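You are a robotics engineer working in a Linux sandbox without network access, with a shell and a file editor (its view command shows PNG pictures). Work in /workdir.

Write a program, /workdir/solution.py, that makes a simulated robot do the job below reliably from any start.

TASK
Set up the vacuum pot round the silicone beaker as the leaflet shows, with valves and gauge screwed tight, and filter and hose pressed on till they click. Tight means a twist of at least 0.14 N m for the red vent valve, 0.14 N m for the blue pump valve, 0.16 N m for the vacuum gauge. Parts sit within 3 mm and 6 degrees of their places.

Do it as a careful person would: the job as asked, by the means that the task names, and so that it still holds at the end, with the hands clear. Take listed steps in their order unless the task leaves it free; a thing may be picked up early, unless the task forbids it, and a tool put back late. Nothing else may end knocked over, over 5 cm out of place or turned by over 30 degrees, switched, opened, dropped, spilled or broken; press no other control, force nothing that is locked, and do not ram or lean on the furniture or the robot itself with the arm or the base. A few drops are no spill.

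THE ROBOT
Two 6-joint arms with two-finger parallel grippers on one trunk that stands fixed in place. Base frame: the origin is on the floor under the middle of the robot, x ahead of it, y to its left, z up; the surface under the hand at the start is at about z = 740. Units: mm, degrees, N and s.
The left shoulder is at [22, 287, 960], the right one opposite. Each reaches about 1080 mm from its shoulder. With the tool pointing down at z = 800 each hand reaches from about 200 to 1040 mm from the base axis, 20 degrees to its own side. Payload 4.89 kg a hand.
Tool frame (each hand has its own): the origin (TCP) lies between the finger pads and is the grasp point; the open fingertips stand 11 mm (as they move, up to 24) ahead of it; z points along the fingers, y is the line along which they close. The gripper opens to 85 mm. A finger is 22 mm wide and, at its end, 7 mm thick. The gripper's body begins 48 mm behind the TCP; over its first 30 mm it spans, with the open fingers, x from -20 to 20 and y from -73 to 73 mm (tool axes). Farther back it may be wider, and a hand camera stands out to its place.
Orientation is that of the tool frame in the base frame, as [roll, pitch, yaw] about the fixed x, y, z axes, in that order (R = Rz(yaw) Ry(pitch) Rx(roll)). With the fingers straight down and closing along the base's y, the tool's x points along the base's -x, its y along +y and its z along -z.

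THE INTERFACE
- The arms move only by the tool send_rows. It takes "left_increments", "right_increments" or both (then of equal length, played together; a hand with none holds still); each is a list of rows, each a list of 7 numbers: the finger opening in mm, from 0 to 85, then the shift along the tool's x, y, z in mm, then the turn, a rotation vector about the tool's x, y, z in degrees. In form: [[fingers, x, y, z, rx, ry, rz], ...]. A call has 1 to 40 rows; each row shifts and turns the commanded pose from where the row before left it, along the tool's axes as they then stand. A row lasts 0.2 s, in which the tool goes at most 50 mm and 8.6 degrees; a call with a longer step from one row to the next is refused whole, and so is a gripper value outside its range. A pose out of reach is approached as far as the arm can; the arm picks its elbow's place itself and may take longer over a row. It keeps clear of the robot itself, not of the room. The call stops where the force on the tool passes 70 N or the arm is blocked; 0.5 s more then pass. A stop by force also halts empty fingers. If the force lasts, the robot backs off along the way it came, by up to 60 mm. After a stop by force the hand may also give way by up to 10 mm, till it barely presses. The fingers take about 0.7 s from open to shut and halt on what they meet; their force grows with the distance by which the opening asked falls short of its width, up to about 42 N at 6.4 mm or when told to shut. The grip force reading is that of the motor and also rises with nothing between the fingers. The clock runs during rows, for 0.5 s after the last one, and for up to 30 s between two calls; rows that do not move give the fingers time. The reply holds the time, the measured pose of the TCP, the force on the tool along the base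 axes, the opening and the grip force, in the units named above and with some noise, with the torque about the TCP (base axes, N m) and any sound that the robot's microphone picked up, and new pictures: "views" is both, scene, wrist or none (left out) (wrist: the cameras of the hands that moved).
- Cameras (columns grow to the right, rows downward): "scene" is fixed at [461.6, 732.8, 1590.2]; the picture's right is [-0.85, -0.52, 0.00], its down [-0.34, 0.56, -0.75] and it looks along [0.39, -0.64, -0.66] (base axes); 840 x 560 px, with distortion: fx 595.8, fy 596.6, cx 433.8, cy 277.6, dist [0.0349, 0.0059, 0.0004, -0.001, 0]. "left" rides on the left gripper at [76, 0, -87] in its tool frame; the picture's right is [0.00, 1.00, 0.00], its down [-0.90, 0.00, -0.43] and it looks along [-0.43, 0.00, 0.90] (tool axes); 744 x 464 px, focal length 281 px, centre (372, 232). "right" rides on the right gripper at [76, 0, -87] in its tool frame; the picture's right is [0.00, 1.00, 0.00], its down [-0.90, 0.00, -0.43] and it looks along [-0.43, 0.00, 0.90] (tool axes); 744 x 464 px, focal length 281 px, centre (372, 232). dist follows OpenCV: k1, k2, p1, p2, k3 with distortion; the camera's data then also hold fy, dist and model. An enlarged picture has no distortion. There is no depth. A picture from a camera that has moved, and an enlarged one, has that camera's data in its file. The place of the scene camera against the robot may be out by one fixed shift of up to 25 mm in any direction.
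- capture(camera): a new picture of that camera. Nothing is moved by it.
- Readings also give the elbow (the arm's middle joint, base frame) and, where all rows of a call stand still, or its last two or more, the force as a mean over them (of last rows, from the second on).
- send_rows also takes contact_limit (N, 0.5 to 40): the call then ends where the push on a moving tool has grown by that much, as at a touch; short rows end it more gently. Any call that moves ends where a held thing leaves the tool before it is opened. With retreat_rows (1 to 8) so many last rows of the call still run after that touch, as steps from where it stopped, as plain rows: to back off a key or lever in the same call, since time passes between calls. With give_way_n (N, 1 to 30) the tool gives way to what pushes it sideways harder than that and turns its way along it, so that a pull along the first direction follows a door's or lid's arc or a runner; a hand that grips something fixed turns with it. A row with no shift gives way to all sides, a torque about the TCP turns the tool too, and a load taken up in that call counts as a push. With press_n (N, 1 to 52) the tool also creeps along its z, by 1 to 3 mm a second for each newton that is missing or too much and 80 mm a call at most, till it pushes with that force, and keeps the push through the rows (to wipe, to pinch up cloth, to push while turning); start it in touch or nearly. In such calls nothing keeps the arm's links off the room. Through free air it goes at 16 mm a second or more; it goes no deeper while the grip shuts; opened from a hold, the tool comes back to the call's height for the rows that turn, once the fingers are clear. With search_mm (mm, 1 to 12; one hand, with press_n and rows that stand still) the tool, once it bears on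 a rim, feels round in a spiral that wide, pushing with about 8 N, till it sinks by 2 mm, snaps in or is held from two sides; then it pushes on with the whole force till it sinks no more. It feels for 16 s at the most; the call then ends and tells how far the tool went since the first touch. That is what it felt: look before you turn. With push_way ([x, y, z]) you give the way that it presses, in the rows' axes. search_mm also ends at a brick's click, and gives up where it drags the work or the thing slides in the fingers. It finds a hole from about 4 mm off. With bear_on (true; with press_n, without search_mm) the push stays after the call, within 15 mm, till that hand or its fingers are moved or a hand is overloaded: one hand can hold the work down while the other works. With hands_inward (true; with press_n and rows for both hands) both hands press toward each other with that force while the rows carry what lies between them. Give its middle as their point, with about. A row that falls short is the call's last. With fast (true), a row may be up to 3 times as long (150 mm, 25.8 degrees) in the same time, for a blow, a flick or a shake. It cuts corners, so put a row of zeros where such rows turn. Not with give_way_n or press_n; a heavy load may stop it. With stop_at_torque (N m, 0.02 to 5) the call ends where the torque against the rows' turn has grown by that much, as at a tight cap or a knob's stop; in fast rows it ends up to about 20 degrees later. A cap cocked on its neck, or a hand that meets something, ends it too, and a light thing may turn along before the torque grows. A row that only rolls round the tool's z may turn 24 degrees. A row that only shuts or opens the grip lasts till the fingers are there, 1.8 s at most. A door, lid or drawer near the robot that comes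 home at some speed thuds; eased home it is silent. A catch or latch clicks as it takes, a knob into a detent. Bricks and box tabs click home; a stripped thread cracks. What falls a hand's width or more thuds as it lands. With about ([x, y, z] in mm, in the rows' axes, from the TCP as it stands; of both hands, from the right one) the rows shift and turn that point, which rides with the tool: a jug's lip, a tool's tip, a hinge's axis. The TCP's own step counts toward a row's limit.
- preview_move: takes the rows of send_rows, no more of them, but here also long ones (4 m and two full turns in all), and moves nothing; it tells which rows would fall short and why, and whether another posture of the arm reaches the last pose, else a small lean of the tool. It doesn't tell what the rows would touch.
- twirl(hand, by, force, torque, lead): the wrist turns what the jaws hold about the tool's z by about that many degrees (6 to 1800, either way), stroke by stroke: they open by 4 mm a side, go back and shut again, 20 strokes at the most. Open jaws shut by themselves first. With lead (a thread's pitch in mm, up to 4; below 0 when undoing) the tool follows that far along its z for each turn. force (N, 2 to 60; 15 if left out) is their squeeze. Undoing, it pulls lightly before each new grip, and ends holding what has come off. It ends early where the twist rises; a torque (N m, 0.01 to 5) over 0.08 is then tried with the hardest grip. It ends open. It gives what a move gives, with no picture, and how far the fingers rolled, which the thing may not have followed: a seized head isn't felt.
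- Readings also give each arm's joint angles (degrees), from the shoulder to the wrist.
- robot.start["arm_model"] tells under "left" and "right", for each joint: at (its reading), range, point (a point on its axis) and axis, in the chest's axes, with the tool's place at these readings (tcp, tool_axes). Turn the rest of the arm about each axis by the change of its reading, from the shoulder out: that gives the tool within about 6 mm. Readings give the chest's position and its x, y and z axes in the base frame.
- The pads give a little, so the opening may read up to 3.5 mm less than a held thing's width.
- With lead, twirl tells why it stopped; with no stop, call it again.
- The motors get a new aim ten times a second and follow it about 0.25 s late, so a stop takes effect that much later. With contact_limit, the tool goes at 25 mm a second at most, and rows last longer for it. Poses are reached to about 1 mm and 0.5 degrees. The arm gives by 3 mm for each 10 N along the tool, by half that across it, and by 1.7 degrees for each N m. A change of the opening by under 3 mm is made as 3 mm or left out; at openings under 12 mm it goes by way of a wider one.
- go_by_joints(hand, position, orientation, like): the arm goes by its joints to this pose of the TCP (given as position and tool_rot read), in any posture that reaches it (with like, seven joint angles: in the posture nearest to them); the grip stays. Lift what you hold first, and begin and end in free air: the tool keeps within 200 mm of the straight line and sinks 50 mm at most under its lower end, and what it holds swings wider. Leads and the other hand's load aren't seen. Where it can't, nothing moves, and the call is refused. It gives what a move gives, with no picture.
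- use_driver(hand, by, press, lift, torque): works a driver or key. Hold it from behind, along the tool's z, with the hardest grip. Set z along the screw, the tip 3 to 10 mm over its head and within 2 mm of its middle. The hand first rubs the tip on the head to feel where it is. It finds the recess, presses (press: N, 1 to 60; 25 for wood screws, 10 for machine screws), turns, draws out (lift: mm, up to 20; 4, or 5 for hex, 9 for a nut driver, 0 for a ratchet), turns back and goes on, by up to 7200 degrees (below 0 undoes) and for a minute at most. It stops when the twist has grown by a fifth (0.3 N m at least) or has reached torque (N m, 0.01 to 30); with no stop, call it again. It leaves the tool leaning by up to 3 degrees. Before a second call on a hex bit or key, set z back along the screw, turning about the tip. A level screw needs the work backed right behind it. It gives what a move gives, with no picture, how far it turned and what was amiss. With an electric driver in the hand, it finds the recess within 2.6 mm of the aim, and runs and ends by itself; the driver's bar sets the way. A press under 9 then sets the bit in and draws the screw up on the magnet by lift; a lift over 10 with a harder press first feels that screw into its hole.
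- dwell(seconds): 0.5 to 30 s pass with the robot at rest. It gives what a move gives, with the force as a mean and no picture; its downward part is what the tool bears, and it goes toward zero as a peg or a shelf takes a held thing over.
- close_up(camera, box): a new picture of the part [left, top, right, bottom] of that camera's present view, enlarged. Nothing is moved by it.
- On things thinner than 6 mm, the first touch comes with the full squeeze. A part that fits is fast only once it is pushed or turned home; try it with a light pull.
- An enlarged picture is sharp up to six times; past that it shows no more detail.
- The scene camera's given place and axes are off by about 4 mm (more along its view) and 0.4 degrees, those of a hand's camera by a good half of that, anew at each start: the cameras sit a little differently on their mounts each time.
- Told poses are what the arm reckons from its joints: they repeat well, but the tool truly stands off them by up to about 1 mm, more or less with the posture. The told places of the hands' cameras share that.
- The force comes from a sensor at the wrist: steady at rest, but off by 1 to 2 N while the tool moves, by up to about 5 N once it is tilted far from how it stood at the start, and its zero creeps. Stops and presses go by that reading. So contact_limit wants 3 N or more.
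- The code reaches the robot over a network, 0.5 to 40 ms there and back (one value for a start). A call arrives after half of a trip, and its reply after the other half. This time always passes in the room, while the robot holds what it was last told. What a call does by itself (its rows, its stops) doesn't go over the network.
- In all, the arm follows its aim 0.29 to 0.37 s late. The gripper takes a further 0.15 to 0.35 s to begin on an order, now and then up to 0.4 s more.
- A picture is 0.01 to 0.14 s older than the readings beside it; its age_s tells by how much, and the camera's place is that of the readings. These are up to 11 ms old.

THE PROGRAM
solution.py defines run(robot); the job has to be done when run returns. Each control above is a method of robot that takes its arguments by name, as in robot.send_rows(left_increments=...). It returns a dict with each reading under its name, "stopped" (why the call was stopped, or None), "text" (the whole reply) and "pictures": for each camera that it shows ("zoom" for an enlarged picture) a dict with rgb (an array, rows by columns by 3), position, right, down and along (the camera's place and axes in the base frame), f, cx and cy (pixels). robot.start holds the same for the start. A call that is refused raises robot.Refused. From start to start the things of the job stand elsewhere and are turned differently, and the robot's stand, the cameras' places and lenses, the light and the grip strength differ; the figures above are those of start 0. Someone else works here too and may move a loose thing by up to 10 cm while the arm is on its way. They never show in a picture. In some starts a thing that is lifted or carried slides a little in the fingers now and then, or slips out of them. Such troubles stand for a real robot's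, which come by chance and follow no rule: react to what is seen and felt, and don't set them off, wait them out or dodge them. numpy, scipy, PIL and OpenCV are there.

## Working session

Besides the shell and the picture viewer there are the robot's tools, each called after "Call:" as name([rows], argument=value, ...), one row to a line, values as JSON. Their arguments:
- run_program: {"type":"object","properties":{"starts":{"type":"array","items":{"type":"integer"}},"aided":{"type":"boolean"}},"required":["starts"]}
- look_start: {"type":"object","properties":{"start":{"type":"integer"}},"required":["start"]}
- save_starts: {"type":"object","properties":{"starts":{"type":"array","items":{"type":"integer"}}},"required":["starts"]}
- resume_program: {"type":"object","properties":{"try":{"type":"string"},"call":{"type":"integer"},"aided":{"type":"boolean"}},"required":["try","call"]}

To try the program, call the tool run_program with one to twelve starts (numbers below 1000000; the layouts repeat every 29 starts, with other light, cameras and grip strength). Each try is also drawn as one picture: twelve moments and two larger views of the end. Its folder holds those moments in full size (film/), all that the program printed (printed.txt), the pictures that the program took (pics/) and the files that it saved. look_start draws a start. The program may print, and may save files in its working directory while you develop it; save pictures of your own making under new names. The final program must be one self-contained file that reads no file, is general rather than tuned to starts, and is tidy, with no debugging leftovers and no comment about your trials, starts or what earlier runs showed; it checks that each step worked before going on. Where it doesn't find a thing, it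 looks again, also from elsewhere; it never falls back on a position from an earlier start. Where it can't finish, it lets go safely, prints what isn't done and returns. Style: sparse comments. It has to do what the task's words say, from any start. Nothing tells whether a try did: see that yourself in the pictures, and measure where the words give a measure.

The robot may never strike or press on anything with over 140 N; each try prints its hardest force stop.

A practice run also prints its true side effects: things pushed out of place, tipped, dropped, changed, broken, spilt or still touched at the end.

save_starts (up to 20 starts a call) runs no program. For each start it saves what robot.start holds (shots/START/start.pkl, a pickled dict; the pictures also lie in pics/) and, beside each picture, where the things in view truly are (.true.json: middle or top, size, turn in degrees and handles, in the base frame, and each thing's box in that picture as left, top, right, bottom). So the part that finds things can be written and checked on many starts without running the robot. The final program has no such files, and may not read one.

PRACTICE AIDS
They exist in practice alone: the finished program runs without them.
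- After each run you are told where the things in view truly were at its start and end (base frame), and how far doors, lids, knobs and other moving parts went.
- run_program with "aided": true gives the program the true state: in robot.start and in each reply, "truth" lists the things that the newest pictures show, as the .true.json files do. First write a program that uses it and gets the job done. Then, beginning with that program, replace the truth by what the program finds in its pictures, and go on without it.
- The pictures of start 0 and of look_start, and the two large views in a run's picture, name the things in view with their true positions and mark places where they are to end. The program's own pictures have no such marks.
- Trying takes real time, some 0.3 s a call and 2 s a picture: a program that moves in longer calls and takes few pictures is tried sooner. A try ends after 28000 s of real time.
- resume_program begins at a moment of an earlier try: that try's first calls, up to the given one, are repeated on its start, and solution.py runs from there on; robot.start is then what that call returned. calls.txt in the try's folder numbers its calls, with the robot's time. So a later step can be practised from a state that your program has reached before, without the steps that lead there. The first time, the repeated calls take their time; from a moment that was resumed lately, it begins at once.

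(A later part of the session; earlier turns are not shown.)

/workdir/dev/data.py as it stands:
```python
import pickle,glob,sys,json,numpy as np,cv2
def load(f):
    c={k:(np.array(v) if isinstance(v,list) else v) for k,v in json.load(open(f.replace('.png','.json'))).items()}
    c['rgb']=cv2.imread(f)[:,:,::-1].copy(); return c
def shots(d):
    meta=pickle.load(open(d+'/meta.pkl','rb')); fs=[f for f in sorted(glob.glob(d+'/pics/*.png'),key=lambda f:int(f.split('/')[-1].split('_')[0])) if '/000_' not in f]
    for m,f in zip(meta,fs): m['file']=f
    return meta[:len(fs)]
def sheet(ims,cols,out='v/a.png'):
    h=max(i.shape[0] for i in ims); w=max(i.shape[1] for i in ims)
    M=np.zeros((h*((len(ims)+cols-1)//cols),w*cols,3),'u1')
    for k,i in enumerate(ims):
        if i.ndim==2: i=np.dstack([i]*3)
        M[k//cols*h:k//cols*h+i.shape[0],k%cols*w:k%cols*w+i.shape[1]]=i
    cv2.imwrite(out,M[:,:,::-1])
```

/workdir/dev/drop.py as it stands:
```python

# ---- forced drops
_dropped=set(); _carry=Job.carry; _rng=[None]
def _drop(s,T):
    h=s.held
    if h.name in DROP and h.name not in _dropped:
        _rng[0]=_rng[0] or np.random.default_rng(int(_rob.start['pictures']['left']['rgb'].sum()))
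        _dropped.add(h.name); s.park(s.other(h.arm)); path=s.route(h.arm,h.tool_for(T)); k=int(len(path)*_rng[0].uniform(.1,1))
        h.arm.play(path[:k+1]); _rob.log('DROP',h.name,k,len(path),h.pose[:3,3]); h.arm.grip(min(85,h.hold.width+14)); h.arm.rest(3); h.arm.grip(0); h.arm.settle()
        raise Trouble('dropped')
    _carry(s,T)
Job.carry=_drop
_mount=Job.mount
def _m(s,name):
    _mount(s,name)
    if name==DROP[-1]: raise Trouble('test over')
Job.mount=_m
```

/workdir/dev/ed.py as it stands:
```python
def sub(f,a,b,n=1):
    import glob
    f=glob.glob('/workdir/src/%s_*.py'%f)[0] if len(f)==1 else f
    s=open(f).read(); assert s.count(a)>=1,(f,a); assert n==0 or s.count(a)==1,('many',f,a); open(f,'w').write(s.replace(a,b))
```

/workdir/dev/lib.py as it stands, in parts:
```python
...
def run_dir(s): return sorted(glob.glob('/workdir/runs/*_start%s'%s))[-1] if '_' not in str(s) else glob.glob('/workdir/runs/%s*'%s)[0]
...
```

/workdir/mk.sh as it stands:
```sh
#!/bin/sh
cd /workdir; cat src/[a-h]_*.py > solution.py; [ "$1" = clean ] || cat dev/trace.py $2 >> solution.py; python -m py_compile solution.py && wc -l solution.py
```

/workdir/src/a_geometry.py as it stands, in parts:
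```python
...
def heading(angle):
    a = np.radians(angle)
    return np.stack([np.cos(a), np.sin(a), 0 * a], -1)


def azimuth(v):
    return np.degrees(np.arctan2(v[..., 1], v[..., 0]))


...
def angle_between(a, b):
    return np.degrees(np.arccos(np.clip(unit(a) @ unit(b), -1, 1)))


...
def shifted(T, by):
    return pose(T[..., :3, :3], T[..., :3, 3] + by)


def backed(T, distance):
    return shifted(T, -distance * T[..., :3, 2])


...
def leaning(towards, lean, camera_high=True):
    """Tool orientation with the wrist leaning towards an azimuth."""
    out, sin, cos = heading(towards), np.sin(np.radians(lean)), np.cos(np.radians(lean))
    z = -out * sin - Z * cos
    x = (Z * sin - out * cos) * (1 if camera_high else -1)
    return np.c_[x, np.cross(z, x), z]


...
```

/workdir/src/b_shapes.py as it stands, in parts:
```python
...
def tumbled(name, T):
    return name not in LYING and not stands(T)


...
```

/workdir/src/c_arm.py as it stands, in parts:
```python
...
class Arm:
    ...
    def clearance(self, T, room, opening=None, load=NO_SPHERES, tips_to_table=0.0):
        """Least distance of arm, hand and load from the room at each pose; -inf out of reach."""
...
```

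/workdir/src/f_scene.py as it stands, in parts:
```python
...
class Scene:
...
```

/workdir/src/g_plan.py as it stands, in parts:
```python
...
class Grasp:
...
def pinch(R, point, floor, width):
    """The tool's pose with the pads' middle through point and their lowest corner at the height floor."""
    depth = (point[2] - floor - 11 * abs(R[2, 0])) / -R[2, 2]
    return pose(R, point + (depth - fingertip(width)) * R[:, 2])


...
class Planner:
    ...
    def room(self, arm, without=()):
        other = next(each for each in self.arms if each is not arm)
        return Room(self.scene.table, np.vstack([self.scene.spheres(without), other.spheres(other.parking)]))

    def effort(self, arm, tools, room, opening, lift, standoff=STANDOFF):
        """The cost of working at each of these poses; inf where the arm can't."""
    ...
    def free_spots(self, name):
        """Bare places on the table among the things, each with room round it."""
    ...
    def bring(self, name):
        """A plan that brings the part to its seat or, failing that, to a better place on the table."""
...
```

```bash
cd /workdir; sed -n '/DROP lid/,$p' runs/044_start170/trace.txt | cut -c1-190 | head -9;  sed -n '/DROP beaker/,$p' runs/044_start176/trace.txt | cut -c1-190 | head -16; grep " g4[0-9] \| g50 " runs/044_start176/rows.txt | head -5 | cut -c1-200; python - <<'EOF'
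import pickle,glob
for r in (170,176):
    for f in sorted(glob.glob('runs/044_start%d/fall*.pkl'%r))[:9]: print(f,pickle.load(open(f,'rb'))[1:3])
EOF
```

```text
[250 555] DROP lid 24 32 [ 767.6  125.1 1050.2]
[254 561]   !! put_on dropped
[263 569]   places 0.32[763.  51. 995.] 0.31[ 806.   60. 1015.] 0.30[ 784.   57. 1016.] 0.29[777.  40. 986.]
[263 569]   tumbled 170 0.00 lid [0. 0. 0.] yaw 0 tilt 0.0 TRUE [728.0, 325.0] 840.0 y113.0 t162
[272 607]   places 0.38[1011.  -82.  942.] 0.35[1011.  -81.  943.] 0.32[1042.  -47.  964.] 0.32[ 778.   73. 1038.]
[290 661]   tumbled 450 0.38 lid [ 779.5   67.  1029.6] yaw 78 tilt 60.5 TRUE [728.0, 325.0] 840.0 y113.0 t162
[354 754]   !! seek the lid wasn't found
[354 754]   !! put_on the lid wasn't found
[365 768]   places 0.33[760.  54. 994.] 0.33[760.  46. 996.] 0.32[756.  47. 989.] 0.32[ 775.   71. 1035.]
[75 92] DROP beaker 21 26 [ 760.5  -10.6 1009.6]
[79 97]   !! put_on dropped
[92 118]   places 0.67[756.  -7. 925.] 0.67[756.  -7. 925.] 0.67[757.  -7. 925.] 0.67[756.  -7. 925.]
[110 175]   tumbled 170 0.56 beaker [757.   -7.6 887.2] yaw 0 tilt 0.0 TRUE [757.0, -6.0] 886.0 y-76.0 t0
[110 175]   ok seek None
[113 184]   ok review None
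[113 184] PLAN beaker  left 2.2 w 55 72 pick lean 0 tw -45 hi place lean 0 tw -45 hi yaw 0
[118 195]   locate 0.73 0.73 by [-1.4  2.4 -0.5] beaker [755.   -5.2 887.2] yaw 0 tilt 0.0 TRUE [757.0, -6.0] 886.0 y-76.0 t0
[123 210]   !! take the grip on the beaker has the wrong width
[123 210]   !! put_on the grip on the beaker has the wrong width
[125 216]     drift [3.  0.5 0.6] [-0.1 -0.  -0.4]
[128 220]   ok review None
[128 220] PLAN beaker  left 2.3 w 55 72 pick lean 0 tw 135 hi place lean 0 tw 135 hi yaw 0
[133 229]   locate 0.72 0.72 by [ 1.   2.2 -0.2] beaker [757.7  -5.8 887.4] yaw 0 tilt 0.0 TRUE [757.0, -7.0] 886.0 y-76.0 t0
[138 244]   !! take the grip on the beaker has the wrong width
[138 244]   !! put_on the grip on the beaker has the wrong width
72 l 1 g50 [0. 0. 0. 0. 0. 0.] | [ 637.6 -177.6  950.9] [-180.     0.2 -165.2] F [-0.3  0.   2.7] T [0.02, -0.04, -0.01] w 55.6 18.5
74 l 4 g50 [  0.   0. -30.   0.   0.   0.] | [ 637.7 -177.9  979.8] [-180.     0.2 -165.2] F [ 0.1  0.2 -1.1] T [-0.02, 0.02, -0.04] w 55.6 18.1
75 l 22 g50 [-162.3  130.5 -100.8    0.    -0.2    0.2] | [ 761.1  -10.3 1082.2] [-179.9    0.1 -165.2] F [-0.2 -0.2 -1.4] T [0.01, -0.03, -0.01] w 54.9 18.0
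120 l 1 g50 [0. 0. 0. 0. 0. 0.] | [753.5  -6.6 959.1] [179.8  -0.2 135.1] F [-2.9 -3.9 -1.1] T [0.5, -0.19, -0.12] w 61.9 37.0
135 l 1 g50 [0. 0. 0. 0. 0. 0.] | [755.5  -8.1 960.5] [-179.6    0.1  -45.2] F [-6.6 -7.   2. ] T [0.41, -0.12, -0.06] w 61.9 36.6
runs/044_start170/fall183.pkl ([173, 178, 183], 'gasket')
runs/044_start170/fall263.pkl ([257, 260, 263], 'lid')
runs/044_start170/fall272.pkl ([266, 269, 272], 'lid')
runs/044_start170/fall365.pkl ([359, 362, 365], 'lid')
runs/044_start170/fall390.pkl ([384, 387, 390], 'lid')
runs/044_start170/fall485.pkl ([479, 482, 485], 'lid')
runs/044_start170/fall510.pkl ([504, 507, 510], 'lid')
runs/044_start170/fall77.pkl ([71, 74, 77], 'beaker')
runs/044_start170/fall98.pkl ([92, 95, 98], 'beaker')
runs/044_start176/fall92.pkl ([84, 87, 92], 'beaker')
```

```bash
cd /workdir && python - <<'EOF'
import sys,re; sys.path.insert(0,'dev')
from ed import sub
sub('g','''            for opening in {grasp.hold.opening for grasp in grasps}:
                group = [grasp for grasp in grasps if grasp.hold.opening == opening]
                tools = np.array([grasp.tool for grasp in group])
                for grasp, tool, cost in zip(group, tools, self.effort(arm, tools, room, opening, 0 if tumbled(name, T) else 70)):
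                    if np.isfinite(cost):
''','''            for opening in {grasp.hold.opening for grasp in grasps}:
                group = [grasp for grasp in grasps if grasp.hold.opening == opening]
                tools = np.array([grasp.tool for grasp in group])
                for grasp, tool, cost in zip(group, tools, self.effort(arm, tools, room, opening, 0 if tumbled(name, T) else 70)):
                    if np.isfinite(cost) and arm.clearance(tool[None], room, grasp.hold.width, tips_to_table=20)[0] > 0:
''')
sub('g','''        yield Grasp(T @ pinch(leaning(towards, lean), point, hold.floor, hold.width), hold, lean / 25)
''','''        tool = T @ pinch(leaning(towards, lean), point, hold.floor, hold.width)
        yield Grasp(tool, hold, lean / 25)
        yield Grasp(tool, replace(hold, opening=hold.width + 8), lean / 25 + 1.5)
''')
EOF
cat > dev/t_plan.py <<'EOF'
from lib import *
class Rob: pass
d,call,name=sys.argv[1:4]
S=Scene(); S.__dict__.update(pickle.load(open(run_dir(d)+'/scene%s.pkl'%call,'rb')))
r=Rob(); r.start=pickle.load(open(run_dir(d)+'/start.pkl','rb')); arms=[Arm(r,'left'),Arm(r,'right')]; P=Planner(S,arms); t0=time.time(); T=S.poses[name]
def tl(t): return '%.0f@%.0f'%(angle_between(t[:3,2],-Z),azimuth(-t[:3,0]))
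picks=P.picks(name,T); print(d,len(picks),['%s %.1f at%.0f o%.0f %s'%(p.arm.name[0],p.cost,p.grasp.hold.at,p.grasp.hold.opening,tl(p.grasp.tool)) for p in picks[:8]],len(P.free_spots(name)))
p=P.bring(name); a=p.grasp.tool; b=p.goal@np.linalg.inv(T)@a
print(name,'%.0f'%angle_between(T[:3,2],Z),'%.0fs'%(time.time()-t0),p.arm.name,'cost %.1f'%p.cost,p.final,p.grasp.hold,tl(a),tl(b),p.goal[:3,3],'%.0f'%angle_between(p.goal[:3,2],Z),flush=True)
EOF
python dev/t_plan.py 044_start176 113 beaker
```

```text
044_start176 0 [] 8Traceback (most recent call last):
  File "/workdir/dev/t_plan.py", line 8, in <module>
    p=P.bring(name); a=p.grasp.tool; b=p.goal@np.linalg.inv(T)@a
  File "/workdir/src/g_plan.py", line 250, in bring
    raise Trouble(f"no way to take the {name}")
lib.Trouble: no way to take the beaker
```

```bash
cd /workdir && cat > /tmp/t.py <<'EOF'
import sys; sys.path.insert(0,'dev')
from lib import *
class Rob: pass
d,call,name='044_start176','113','beaker'
S=Scene(); S.__dict__.update(pickle.load(open(run_dir(d)+'/scene%s.pkl'%call,'rb')))
r=Rob(); r.start=pickle.load(open(run_dir(d)+'/start.pkl','rb')); arms=[Arm(r,'left'),Arm(r,'right')]; P=Planner(S,arms); T=S.poses[name]
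print(T[:3,3]-S.poses['pot'][:3,3],S.poses['pot'][:3,3],azimuth(S.poses['pot'][:3,0]))
arm=arms[0]; room=P.room(arm,[name])
for tw in (30,45,60,210,225,240):
  for lean in (0,15,30):
    for floor in (52,60,66):
        t=T@pinch(leaning(tw,lean),70*Z,floor,55)
        print(tw,lean,floor,[arm.clearance(np.array([t,backed(t,25),backed(t,50),shifted(t,70*Z)]),room,o) for o in (72,63)])
EOF
python /tmp/t.py | grep -v "^2"
```

```text
[-36.05 -41.94  10.29] [792.44  34.29 877.43] 90.09675879176478
30 0 52 [array([-8.2 , -5.65, 12.35, 32.35]), array([-5.33, -5.01,  9.9 , 29.87])]
30 0 60 [array([-8.2 , -4.45, 20.35, 40.35]), array([-5.33, -1.84, 17.88, 37.86])]
30 0 66 [array([-8.2 ,  1.35, 26.35, 46.35]), array([-5.33, -0.82, 23.87, 43.86])]
30 15 52 [array([-7.33, -2.26, 16.54, 33.56]), array([-5.43, -3.12, 15.44, 32.3 ])]
30 15 60 [array([-7.1 ,  0.6 , 24.32, 41.66]), array([-3.54,  1.6 , 23.38, 40.26])]
30 15 66 [array([-6.05,  6.5 ,  -inf,  -inf]), array([-3.12,  5.84,  -inf,  -inf])]
30 30 52 [array([-inf, -inf, -inf, -inf]), array([-inf, -inf, -inf, -inf])]
30 30 60 [array([-inf, -inf, -inf, -inf]), array([-inf, -inf, -inf, -inf])]
30 30 66 [array([-inf, -inf, -inf, -inf]), array([-inf, -inf, -inf, -inf])]
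45 0 52 [array([-3.15, -2.38, 12.96, 32.62]), array([ 0.44,  0.44, 11.58, 30.56])]
45 0 60 [array([-3.15,  1.37, 20.75, 40.57]), array([ 0.44,  1.47, 18.96, 38.42])]
45 0 66 [array([-3.15,  3.16, 26.67, 46.54]), array([ 0.44,  4.14, 24.72, 44.35])]
45 15 52 [array([-3.15,  1.81, 20.03, 36.5 ]), array([ 0.23,  3.93, 19.5 , 34.91])]
45 15 60 [array([-2.39,  6.74, 27.68, 44.56]), array([ 1.35,  8.41, 26.81, 43.07])]
45 15 66 [array([-0.51, 10.84, 33.59, 50.58]), array([ 1.67, 11.31, 32.57, 49.14])]
45 30 52 [array([-1.37,  6.96, 25.16, 35.46]), array([-0.81,  8.6 , 25.48, 34.45])]
45 30 60 [array([ 1.74, 12.91,  -inf,  -inf]), array([ 1.61, 14.21,  -inf,  -inf])]
45 30 66 [array([ 2.91, 17.96,  -inf,  -inf]), array([ 3.72, 18.74,  -inf,  -inf])]
60 0 52 [array([-4.86, -4.86, 12.4 , 32.37]), array([-3.68, -1.83, 10.5 , 30.11])]
60 0 60 [array([-4.86, -1.78, 20.38, 40.37]), array([-3.68,  0.08, 18.26, 38.06])]
60 0 66 [array([-4.86,  1.52, 26.37, 46.36]), array([-3.68,  1.55, 24.17, 44.03])]
60 15 52 [array([-3.83, -1.07, 18.19, 35.1 ]), array([-3.83,  0.54, 17.33, 33.82])]
60 15 60 [array([-3.42,  3.47, 26.11, 43.09]), array([-1.94,  5.18, 25.  , 41.87])]
60 15 66 [array([-3.42,  8.42, 32.11, 49.05]), array([-0.06,  8.58, 30.94, 47.88])]
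60 30 52 [array([-3.42,  3.28, 22.11, 33.97]), array([-3.51,  4.83, 22.41, 32.84])]
60 30 60 [array([-1.88,  9.38, 28.81, 42.53]), array([-0.25, 10.76, 30.2 , 41.45])]
60 30 66 [array([-0.1 , 14.67, 33.77, 48.88]), array([ 1.08, 15.37, 35.  , 47.85])]
```

```bash
cd /workdir && python - <<'EOF'
import sys,re; sys.path.insert(0,'dev')
from ed import sub
sub('g','''        yield Grasp(tool, replace(hold, opening=hold.width + 8), lean / 25 + 1.5)
''','''        if name == "beaker":  # for one that stands against the pot's wall
            yield Grasp(shifted(tool, 6 * (Z + T[:3, :3] @ heading(towards))), replace(hold, opening=hold.width + 9), lean / 25 + 2)
''')
EOF
python dev/t_plan.py 044_start176 113 beaker
(cat dev/drop.py | sed "s/DROP\[-1\]/DROP[-1]/"; echo "DROP=['red valve','blue valve','gauge','filter','coupler']") > dev/drop5.py; ./mk.sh x dev/drop5.py
```

```text
044_start176 3 ['l 3.3 at70 o64 0@45', 'r 3.3 at70 o64 0@45', 'l 3.9 at70 o64 15@45'] 8
beaker 0 2s left cost 3.8 True Hold(at=70, floor=52, width=55, opening=64, squeeze=50) 0@45 0@45 [792.44  34.29 885.43] 0
2093 solution.py
```

```bash
cd /workdir; ls; cat mk.sh; cat dev/drop5.py; wc -l src/*
```

```text
__pycache__
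dev
mk.sh
pics
runs
shots
solution.py
src
start0
v
#!/bin/sh
cd /workdir; cat src/[a-h]_*.py > solution.py; [ "$1" = clean ] || cat dev/trace.py $2 >> solution.py; python -m py_compile solution.py && wc -l solution.py

# ---- forced drops
_dropped=set(); _carry=Job.carry; _rng=[None]
def _drop(s,T):
    h=s.held
    if h.name in DROP and h.name not in _dropped:
        _rng[0]=_rng[0] or np.random.default_rng(int(_rob.start['pictures']['left']['rgb'].sum()))
        _dropped.add(h.name); s.park(s.other(h.arm)); path=s.route(h.arm,h.tool_for(T)); k=int(len(path)*_rng[0].uniform(.1,1))
        h.arm.play(path[:k+1]); _rob.log('DROP',h.name,k,len(path),h.pose[:3,3]); h.arm.grip(min(85,h.hold.width+14)); h.arm.rest(3); h.arm.grip(0); h.arm.settle()
        raise Trouble('dropped')
    _carry(s,T)
Job.carry=_drop
_mount=Job.mount
def _m(s,name):
    _mount(s,name)
    if name==DROP[-1]: raise Trouble('test over')
Job.mount=_m
DROP=['red valve','blue valve','gauge','filter','coupler']
  149 src/a_geometry.py
  138 src/b_shapes.py
  211 src/c_arm.py
  268 src/d_vision.py
  238 src/e_search.py
  140 src/f_scene.py
  273 src/g_plan.py
  574 src/h_job.py
 1991 total
```

```bash
cd /workdir; cat src/a_* src/b_* src/c_*
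```

```text
"""Sets up the vacuum pot: beaker, gasket, lid, valves, gauge, filter and hose.

Units are mm, degrees, N and N m. Poses are 4 x 4 matrices in the base frame. A part's own
frame has its origin in the middle of its foot and its z along its axis.
"""
from dataclasses import dataclass, replace
from itertools import islice, product

import cv2
import numpy as np
from scipy.spatial import KDTree
from scipy.spatial.transform import Rotation

X, Y, Z = np.eye(3)
NO_SPHERES = np.zeros((0, 4))


class Trouble(Exception):
    """A step did not work."""
    weight = 2


class Moved(Trouble):
    """A thing has been found away from where it was."""
    weight = 1


class Lost(Trouble):
    """A thing doesn't show anywhere."""
    weight = 5


# ---------------------------------------------------------------- geometry

def unit(v):
    return v / np.linalg.norm(v, axis=-1, keepdims=True)


def length(v):
    return float(np.linalg.norm(v))


def heading(angle):
    a = np.radians(angle)
    return np.stack([np.cos(a), np.sin(a), 0 * a], -1)


def azimuth(v):
    return np.degrees(np.arctan2(v[..., 1], v[..., 0]))


def wrap(angle):
    return (angle + 180) % 360 - 180


def angle_between(a, b):
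    return np.degrees(np.arccos(np.clip(unit(a) @ unit(b), -1, 1)))


def turn(vector):
    return Rotation.from_rotvec(vector, degrees=True).as_matrix()


def turn_vector(R):
    return Rotation.from_matrix(R).as_rotvec(degrees=True)


def pose(R, point):
    T = np.zeros(np.broadcast_shapes(np.shape(R)[:-2], np.shape(point)[:-1]) + (4, 4))
    T[..., :3, :3], T[..., :3, 3], T[..., 3, 3] = R, point, 1
    return T


def upright(point, yaw=0.0):
    return pose(turn(np.multiply.outer(yaw, Z)), point)


def shifted(T, by):
    return pose(T[..., :3, :3], T[..., :3, 3] + by)


def backed(T, distance):
    return shifted(T, -distance * T[..., :3, 2])


def about(point, vector):
    R = turn(vector)
    return pose(R, point - R @ point)


def apply(T, points):
    return points @ T[:3, :3].T + T[:3, 3]


def leaning(towards, lean, camera_high=True):
    """Tool orientation with the wrist leaning towards an azimuth."""
    out, sin, cos = heading(towards), np.sin(np.radians(lean)), np.cos(np.radians(lean))
    z = -out * sin - Z * cos
    x = (Z * sin - out * cos) * (1 if camera_high else -1)
    return np.c_[x, np.cross(z, x), z]


def between(A, B, step, swing, laps=0):
    """Poses from A to B; the turn about the vertical is made as such, so level things stay level."""
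    qz, qw = Rotation.from_matrix(B[:3, :3] @ A[:3, :3].T).as_quat()[2:]
    yaw = wrap(2 * np.degrees(np.arctan2(qz, qw))) + 360 * laps
    rest = turn_vector(A[:3, :3].T @ turn(-yaw * Z) @ B[:3, :3])
    way = B[:3, 3] - A[:3, 3]
    rate = np.hypot(yaw, length(rest)) + abs(rest @ A[2, :3])
    count = int(np.ceil(max(1, length(way) / step, rate / swing)))
    t = np.arange(1, count + 1)[:, None] / count
    return pose(turn(t * yaw * Z) @ A[:3, :3] @ turn(t * rest), A[:3, 3] + t * way)


# ---------------------------------------------------------------- the hand's shape

def fingertip(opening):
    """How far the fingertips stand ahead of the TCP."""
    return np.sqrt(57.15 ** 2 - (opening / 2 - 6) ** 2) - 32.83


def hand_boxes(opening):
    """Low and high corners in the tool frame, for the half of the hand with y > 0."""
    gap, tip = opening / 2, fingertip(opening)
    return np.array([
        [[-11, gap, tip - 38], [11, gap + 7, tip]],
        [[-11, gap, tip - 45], [11, gap + 14, tip - 7]],
        [[-15, gap, tip - 60], [15, gap + 31, tip - 44]],
        [[-19, 0, -58], [19, min(gap + 42, 78), min(tip - 58, -44)]],
        [[-21, 0, -100], [21, 75, -55]],
        [[-38, 0, -150], [38, 42, -100]],
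        [[66, 0, -122], [100, 15, -89]],
        [[38, 0, -134], [75, 8, -108]],
        [[-58, 0, -128], [-32, 15, -88]]])


def corners(boxes):
    return np.stack([boxes[..., choice, [0, 1, 2]] for choice in product((0, 1), repeat=3)], -2)


def box_distance(points, low, high):
    out = np.maximum(low - points, points - high)
    return np.linalg.norm(np.maximum(out, 0), axis=-1) + np.minimum(out.max(-1), 0)


def segment_distance(points, a, b):
    d, v = (b - a)[:, None], points - a[:, None]
    t = np.clip((v * d).sum(-1) / (d * d).sum(-1), 0, 1)
    return np.linalg.norm(v - t[..., None] * d, axis=-1)


# ---------------------------------------------------------------- the parts' shapes

@dataclass
class Solid:
    """A cone's frustum from a to b, perhaps with a bore; paint names its colour, if it has a plain one."""
    a: np.ndarray
    b: np.ndarray
    ra: float
    rb: float
    paint: str = ""
    bore: float = 0.0
    rim: bool = True
    opaque: bool = True
    ball: float = 0.0  # radius of the spheres that stand for a wall with room on both sides

    def circle(self, end, radius, count):
        axis = unit(self.b - self.a)
        first = unit(np.cross(axis, Y if abs(axis[1]) < 0.9 else X))
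        return end + radius * heading(np.arange(count) * 360 / count)[:, :2] @ [first, np.cross(axis, first)]

    def hull_points(self):
        return np.vstack([self.circle(self.a, self.ra, 64), self.circle(self.b, self.rb, 64)])

    def spheres(self):
        outer, span = max(self.ra, self.rb), length(self.b - self.a)
        size = min(outer, max(span / 2, 3), 0.25 * outer + 1.5, 5 if self.bore else 10)
        found = []
        for t in np.linspace(min(size / span, 0.5), max(1 - size / span, 0.5), int(np.ceil(span / (1.5 * size)))):
            radius = self.ra + t * (self.rb - self.ra) - (self.ball or size)
            for r in np.arange(radius, self.bore - 0.01, -2.5 * size) if radius > self.bore else [max(radius, 0)]:
                found.append(self.circle(self.a + t * (self.b - self.a), r, int(4 * r / size) + 1))
        points = np.vstack(found)
        return np.c_[points, np.full(len(points), self.ball or size)]


def post(low, high, radius, paint="", top=None, at=0 * Z, **more):
    return Solid(at + low * Z, at + high * Z, radius, top or radius, paint, **more)


def handle(side):
    bends = np.array([[83, -27, 72], [108, -26, 72], [114, -19, 72], [114, 19, 72], [108, 26, 72], [83, 27, 72]])
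    return [Solid(a, b, 3.3, 3.3) for a, b in zip(bends * [side, 1, 1], bends[1:] * [side, 1, 1])]


def port(paint, at):
    return [post(15, 18.1, 14.9, paint, at=at), post(18.1, 25, 4.3, "brass", at=at)]


def valve(paint):
    return [post(0, 11.2, 9.9, "brass"), post(13.4, 35.2, 13.45, paint), post(35.2, 39.5, 8),
            post(39.5, 51.6, 4.5, "brass"), post(51.6, 54, 4.5, "brass", top=2.6)]


PORTS = {"red": -60 * X, "blue": 60 * X}
SHAPES = {
    "pot": [post(3, 100.5, 85, bore=83, rim=False, ball=2), post(100.5, 102, 88.5, bore=83), post(8, 17.5, 31, bore=25),
            *handle(1), *handle(-1)],
    "beaker": [post(0, 78.5, 23.5, top=27.1, bore=26.6, rim=False), post(78.5, 80, 28.5, bore=26.7),
               post(41.5, 42, 24, "blue", opaque=False)],
    "gasket": [post(0, 18, 96.5, "red", bore=91.3), post(7, 11, 91.3, bore=79.8)],
    "lid": [post(2, 15, 88.4, opaque=False), post(15, 35, 15.7), post(35, 42, 4.3, "brass"),
            *port("red", PORTS["red"]), *port("blue", PORTS["blue"])],
    "red valve": valve("red"),
    "blue valve": valve("blue"),
    "gauge": [post(0, 11, 9.9, "brass"), post(18.8, 34, 23.2), post(34, 39, 23.5, bore=21.1)],
    "filter": [post(0, 16.3, 9.25, "red"), post(16.3, 20.2, 9.5, "bronze"), post(20.2, 36, 8.65, "bronze", top=7.35)],
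    "coupler": [post(0, 15.7, 9.25, "blue"), post(15.7, 35.3, 9.3),
                Solid(np.array([9.3, 0, 27.5]), np.array([20, 0, 27.5]), 4.7, 4.7),
                Solid(np.array([20, 0, 27.5]), np.array([26, 0, 27.5]), 3.7, 3.7, "blue")],
}
GASKET_UNDER_LID = [post(0, 18, 96.5, "redder")]
# For each part in the leaflet's order: what it goes on, and where in that part's frame.
SEATS = {
    "beaker": ("pot", 8 * Z),
    "gasket": ("pot", 95 * Z),
    "lid": ("gasket", 11 * Z),
    "red valve": ("lid", PORTS["red"] + 17.6 * Z),
    "blue valve": ("lid", PORTS["blue"] + 17.6 * Z),
    "gauge": ("lid", 35 * Z),
    "filter": ("red valve", 39.7 * Z),
    "coupler": ("blue valve", 39.7 * Z),
}
LYING = ("red valve", "blue valve", "filter", "coupler")
# The angles of its axis from the vertical at which a part can come to rest when it doesn't stand.
TILTS = {"beaker": [86.4], "gauge": [54.7, 90, 178], **dict.fromkeys(LYING, [90])}
SPHERES = {name: np.vstack([solid.spheres() for solid in solids]) for name, solids in SHAPES.items()}


def spheres_of(name, T):
    return np.c_[apply(T, SPHERES[name][:, :3]), SPHERES[name][:, 3]]


def height_of(name):
    return max(solid.b[2] for solid in SHAPES[name])


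def radius_of(name):
    return max(solid.rb for solid in SHAPES[name])


def middle_of(name, T):
    return apply(T, height_of(name) / 2 * Z)


def points_round(name, T, margin):
    """The corners of a box round the part."""
    centres, radii = np.split(spheres_of(name, T), [3], 1)
    return corners(np.array([(centres - radii).min(0) - margin, (centres + radii).max(0) + margin]))


def distance_between(name, A, B):
    marks = np.array([0 * Z, height_of(name) * Z, 30 * X if name in ("pot", "lid", "coupler") else 0 * X])
    return np.linalg.norm(apply(A, marks) - apply(B, marks), axis=1).max()


def foot_height(name, R):
    """How high the part's origin is over the top that it rests on."""
    return -min((solid.hull_points() @ R[2]).min() for solid in SHAPES[name])


def laid(name, R, spot, mark):
    """The part resting in that orientation, with a mark on its axis over the spot."""
    return pose(R, spot - mark * R[:, 2] * [1, 1, 0] + foot_height(name, R) * Z)


def stands(T):
    return T[2, 2] > 0.9999


def tumbled(name, T):
    return name not in LYING and not stands(T)


def resting(name, T):
    """The frame that a grasp follows: the part's own or, for a small one that lies, a level one."""
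    return upright(T[:3, 3], azimuth(T[:3, 2])) if name in LYING and not stands(T) else T


# ---------------------------------------------------------------- arms

UPPER_ARM, FOREARM, WRIST_OFFSET, WRIST_LINK, HAND_LENGTH = 425.0, 392.0, 134.0, 100.0, 242.1
JOINT_LOW = np.array([-160, -80, 12, -55, 22, -171])
JOINT_HIGH = np.array([160, 105, 150, 255, 141, 171])


@dataclass
class Room:
    """What an arm has to keep clear of: the table top and spheres (x, y, z, radius)."""
    table: float
    spheres: np.ndarray


class Arm:
    def __init__(self, robot, name):
        self.robot, self.name = robot, name
        self.side = 1 if name == "left" else -1
        self.base = np.add(robot.start["chest position"], robot.start["arm_model"][name]["point"][0])
        self.reply = robot.start
        self.aim = self.pose
        self.opening = min(85.0, self.width)
        self.load = NO_SPHERES
        self.sounds = ""
        self.parking = pose(leaning(90 * self.side, 25), np.array([600, 520 * self.side, 1200]))

    def reading(self, what):
        return np.asarray(self.reply[f"{self.name}_{what}"], float)

    @property
    def pose(self):
        return pose(Rotation.from_euler("xyz", self.reading("tool_rot"), degrees=True).as_matrix(),
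                    self.reading("position"))

    @property
    def parked(self):
        return length((self.aim - self.parking)[:3] * [100, 100, 100, 1]) < 20

    @property
    def clicked(self):
        return "snap" in self.sounds or "click" in self.sounds

    @property
    def width(self):
        return float(self.reading("gripper_width"))

    def solve(self, T):
        """Joint angles, the points elbow to flange, and whether each pose is within reach."""
        x, z = T[:, :3, 0], T[:, :3, 2]
        wrist = T[:, :3, 3] - HAND_LENGTH * z - self.base
        radius = np.maximum(np.hypot(wrist[:, 0], wrist[:, 1]), WRIST_OFFSET)
        pan = azimuth(wrist) + self.side * np.degrees(np.arcsin(WRIST_OFFSET / radius))
        out, across = heading(pan), heading(pan + 90)
        link = unit(np.cross(z, across) + 1e-9)
        bend = wrist - WRIST_LINK * link
        far, high = (bend * out).sum(1), bend[:, 2]
        cosine = (far ** 2 + high ** 2 - UPPER_ARM ** 2 - FOREARM ** 2) / (2 * UPPER_ARM * FOREARM)
        q3 = np.arccos(np.clip(cosine, -1, 1))
        q2 = np.arctan2(far, high) - np.arctan2(FOREARM * np.sin(q3), UPPER_ARM + FOREARM * np.cos(q3))
        droop = (np.arctan2((link * out).sum(1), link[:, 2]) + np.pi / 2) % (2 * np.pi) - np.pi / 2
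        q5 = np.arccos(-self.side * (z * across).sum(1))
        q6 = self.side * np.arctan2((np.cross(link, x) * z).sum(1), -(link * x).sum(1))
        q = np.c_[-self.side * pan, np.degrees(np.c_[q2, q3, q2 + q3 + np.pi / 2 - droop, q5, q6])]
        elbow = UPPER_ARM * (np.sin(q2)[:, None] * out + np.cos(q2)[:, None] * Z)
        chain = np.stack([elbow, bend + self.side * WRIST_OFFSET * across, bend, wrist, wrist + 55 * z], 1)
        reachable = (radius > 300) & (q > JOINT_LOW).all(1) & (q < JOINT_HIGH).all(1)
        camera = T[:, :3, :3] @ [85, 0, -108] + T[:, :3, 3] - self.base
        reachable &= segment_distance(camera[:, None], chain[:, 0], chain[:, 1])[:, 0] > 85
        return q, chain + self.base, reachable

    def clearance(self, T, room, opening=None, load=NO_SPHERES, tips_to_table=0.0):
        """Least distance of arm, hand and load from the room at each pose; -inf out of reach."""
        _, chain, reachable = self.solve(T)
        result = np.full(len(T), -np.inf)
        if not reachable.any():
            return result
        T, chain = T[reachable], chain[reachable]
        centres, radii = room.spheres[:, :3], room.spheres[:, 3]
        boxes = hand_boxes(self.width if opening is None else opening)
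        points = corners(boxes)
        heights = np.concatenate([points, points * [1, -1, 1]], 1) @ T[:, 2, :3].T + T[:, 2, 3] - room.table
        heights[:2] += tips_to_table * (heights[:2] > -3)
        gap = np.minimum(heights.min((0, 1)), chain[:, 1:, 2].min(1) - 65 - room.table)
        if len(load):
            gap = np.minimum(gap, (T[:, 2, :3] @ load[:, :3].T - load[:, 3]).min(1) + T[:, 2, 3] - room.table)
        for i, (tool, links) in enumerate(zip(T, chain)):
            if gap[i] < 0 or not len(radii):
                continue
            local = (centres - tool[:3, 3]) @ tool[:3, :3]
            near = np.linalg.norm(local, axis=1) - radii < 230
            tall = centres[:, 2] + radii > links[:, 2].min() - 110
            if near.any():
                mirrored = np.c_[local[near, 0], abs(local[near, 1]), local[near, 2]]
                gap[i] = min(gap[i], (box_distance(mirrored[:, None], boxes[:, 0], boxes[:, 1]).min(1) - radii[near]).min())
                if len(load):
                    apart = np.linalg.norm(local[near, None] - load[:, :3], axis=2) - load[:, 3]
                    gap[i] = min(gap[i], (apart.min(1) - radii[near]).min())
            if tall.any():
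                gap[i] = min(gap[i], (segment_distance(centres[tall], links[:-1], links[1:]) - radii[tall] - 62).min())
        result[reachable] = gap
        return result

    def strain(self, T):
        """Grows as joints near their limits; inf out of reach."""
        q, _, reachable = self.solve(T)
        margin = np.minimum(q - JOINT_LOW, JOINT_HIGH - q)
        return np.where(reachable, ((1 - margin / 20).clip(0) ** 2).sum(1), np.inf)

    def follows(self, path):
        q, _, reachable = self.solve(path)
        return reachable[1:].all() and abs(np.diff(q, axis=0)).max(initial=0) < 40

    def send(self, rows, **options):
        rows = [[float(v) for v in row] for row in rows]
        self.reply = self.robot.send_rows(**{f"{self.name}_increments": rows}, **options)
        self.sounds += "".join(line for line in self.reply["text"].splitlines() if "heard" in line)
        return not self.reply["stopped"] and "out of reach" not in self.reply["text"]

    def play(self, path, **options):
        """Runs through the poses; tells whether it got to the last one."""
        for first in range(0, len(path), 40):
            poses, rows = [self.aim], []
            for T in path[first:first + 40]:
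                step = np.linalg.inv(poses[-1]) @ T
                shift, swing = step[:3, 3].round(1), turn_vector(step[:3, :3]).round(2)  # as the robot takes them
                poses.append(poses[-1] @ pose(turn(swing), shift))
                rows.append([self.opening, *shift, *swing])
            if not self.send(rows, **options):
                passed = np.concatenate([poses[:1]] + [between(A, B, 0.2, 0.2) for A, B in zip(poses, poses[1:])])
                misses = np.linalg.norm((passed - self.pose)[:, :3] * [40, 40, 40, 1], axis=(1, 2))
                on_line = misses.min() < 4 and "now the measured one" not in self.reply["text"]
                self.aim = passed[misses.argmin()] if on_line else self.pose
                return False
            self.aim = poses[-1]
        return True

    def line(self, goal, step=20.0, **options):
        return self.play(between(self.aim, goal, step, 8.0), **options)

    def rest(self, rows=2):
        self.send([[self.opening, 0, 0, 0, 0, 0, 0]] * rows)

    def settle(self):
        """Comes to rest in free air, and goes on from where the tool is measured to be."""
        self.rest()
        self.aim = self.pose

    def grip(self, opening):
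        self.opening = opening
        self.rest(1)
        return self.width

    def spheres(self, T):
        chain = np.vstack([self.solve(T[None])[1][0], T[:3, 3]])
        points = np.vstack([np.linspace(a, b, 5) for a, b in zip(chain, chain[1:])])
        return np.c_[points, np.full(len(points), 80)]

    def detours(self, start, goal, table, loaded):
        """Stops on the way from start to goal, the most direct first; a load is kept low."""
        def raised(T, height, inward=0):
            return shifted(T, max(0, table + height - T[2, 3]) * Z + inward * unit((self.base - T[:3, 3]) * [1, 1, 0]))

        way = (goal - start)[:3, 3] * [1, 1, 0]
        if length(way) < 60:
            yield []
        for height, short in product((60, 85, 115), (0, 110, 150, 200, 250)) if loaded else ():
            near = shifted(goal, -min(1, short / max(1, length(way))) * way)
            yield [raised(start, height), shifted(near, (table + height - near[2, 3]) * Z), raised(near, height)]
        for height, inward in product((190, 215, 240, 300, 140), (0, 50, 120)):
            yield [raised(start, height, inward), raised(goal, height, inward)]
        rng = np.random.default_rng(0)
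        for _ in range(200):
            height = rng.uniform(170, 300)
            middle = self.base + rng.uniform(450, 720) * heading(-self.side * rng.uniform(0, 35))
            middle[2] = table + height + 30
            yaw = rng.uniform(-180, 180)
            R = turn(yaw * Z) @ start[:3, :3] if loaded else leaning(yaw, 0)
            up, over = (shifted(raised(T, height, rng.uniform(0, 120)), rng.uniform(-70, 70) * Y) for T in (start, goal))
            yield [up, pose(R, middle), over]

    def route(self, start, goal, detours, room, opening, load, long_turns=True):
        """A clear path by the first of the detours that has one, or None."""
        ends = self.clearance(np.array([start, goal]), room, opening, load)
        if ends[1] == -np.inf:
            return None
        spare = (ends - 1.5).clip(-100)

        def leg(A, B, margin):
            for laps in (0, 1, -1) if long_turns else (0,):
                fine = between(A, B, 15, 5, laps)
                path = fine if len(load) else between(A, B, 45, 8.2, laps)
                if self.follows(np.concatenate([A[None], path])):
                    away = [np.linalg.norm(fine[:, :3, 3] - end[:3, 3], axis=1) for end in (start, goal)]
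                    need = np.minimum(margin, np.minimum(spare[0] + 0.15 * away[0], spare[1] + 0.15 * away[1]))
                    return path if (self.clearance(fine, room, opening, load) >= need).all() else None
            return None

        for margin, stops in product((20, 8), detours):
            stops = [T for T, before in zip(stops, [start] + stops) if not np.allclose(T, before) and not np.allclose(T, goal)]
            if stops and not self.solve(np.array(stops))[2].all():
                continue
            legs = []
            for A, B in zip([start] + stops, stops + [goal]):
                legs.append(leg(A, B, margin))
                if legs[-1] is None:
                    break
            else:
                return np.concatenate(legs)
        return None
```

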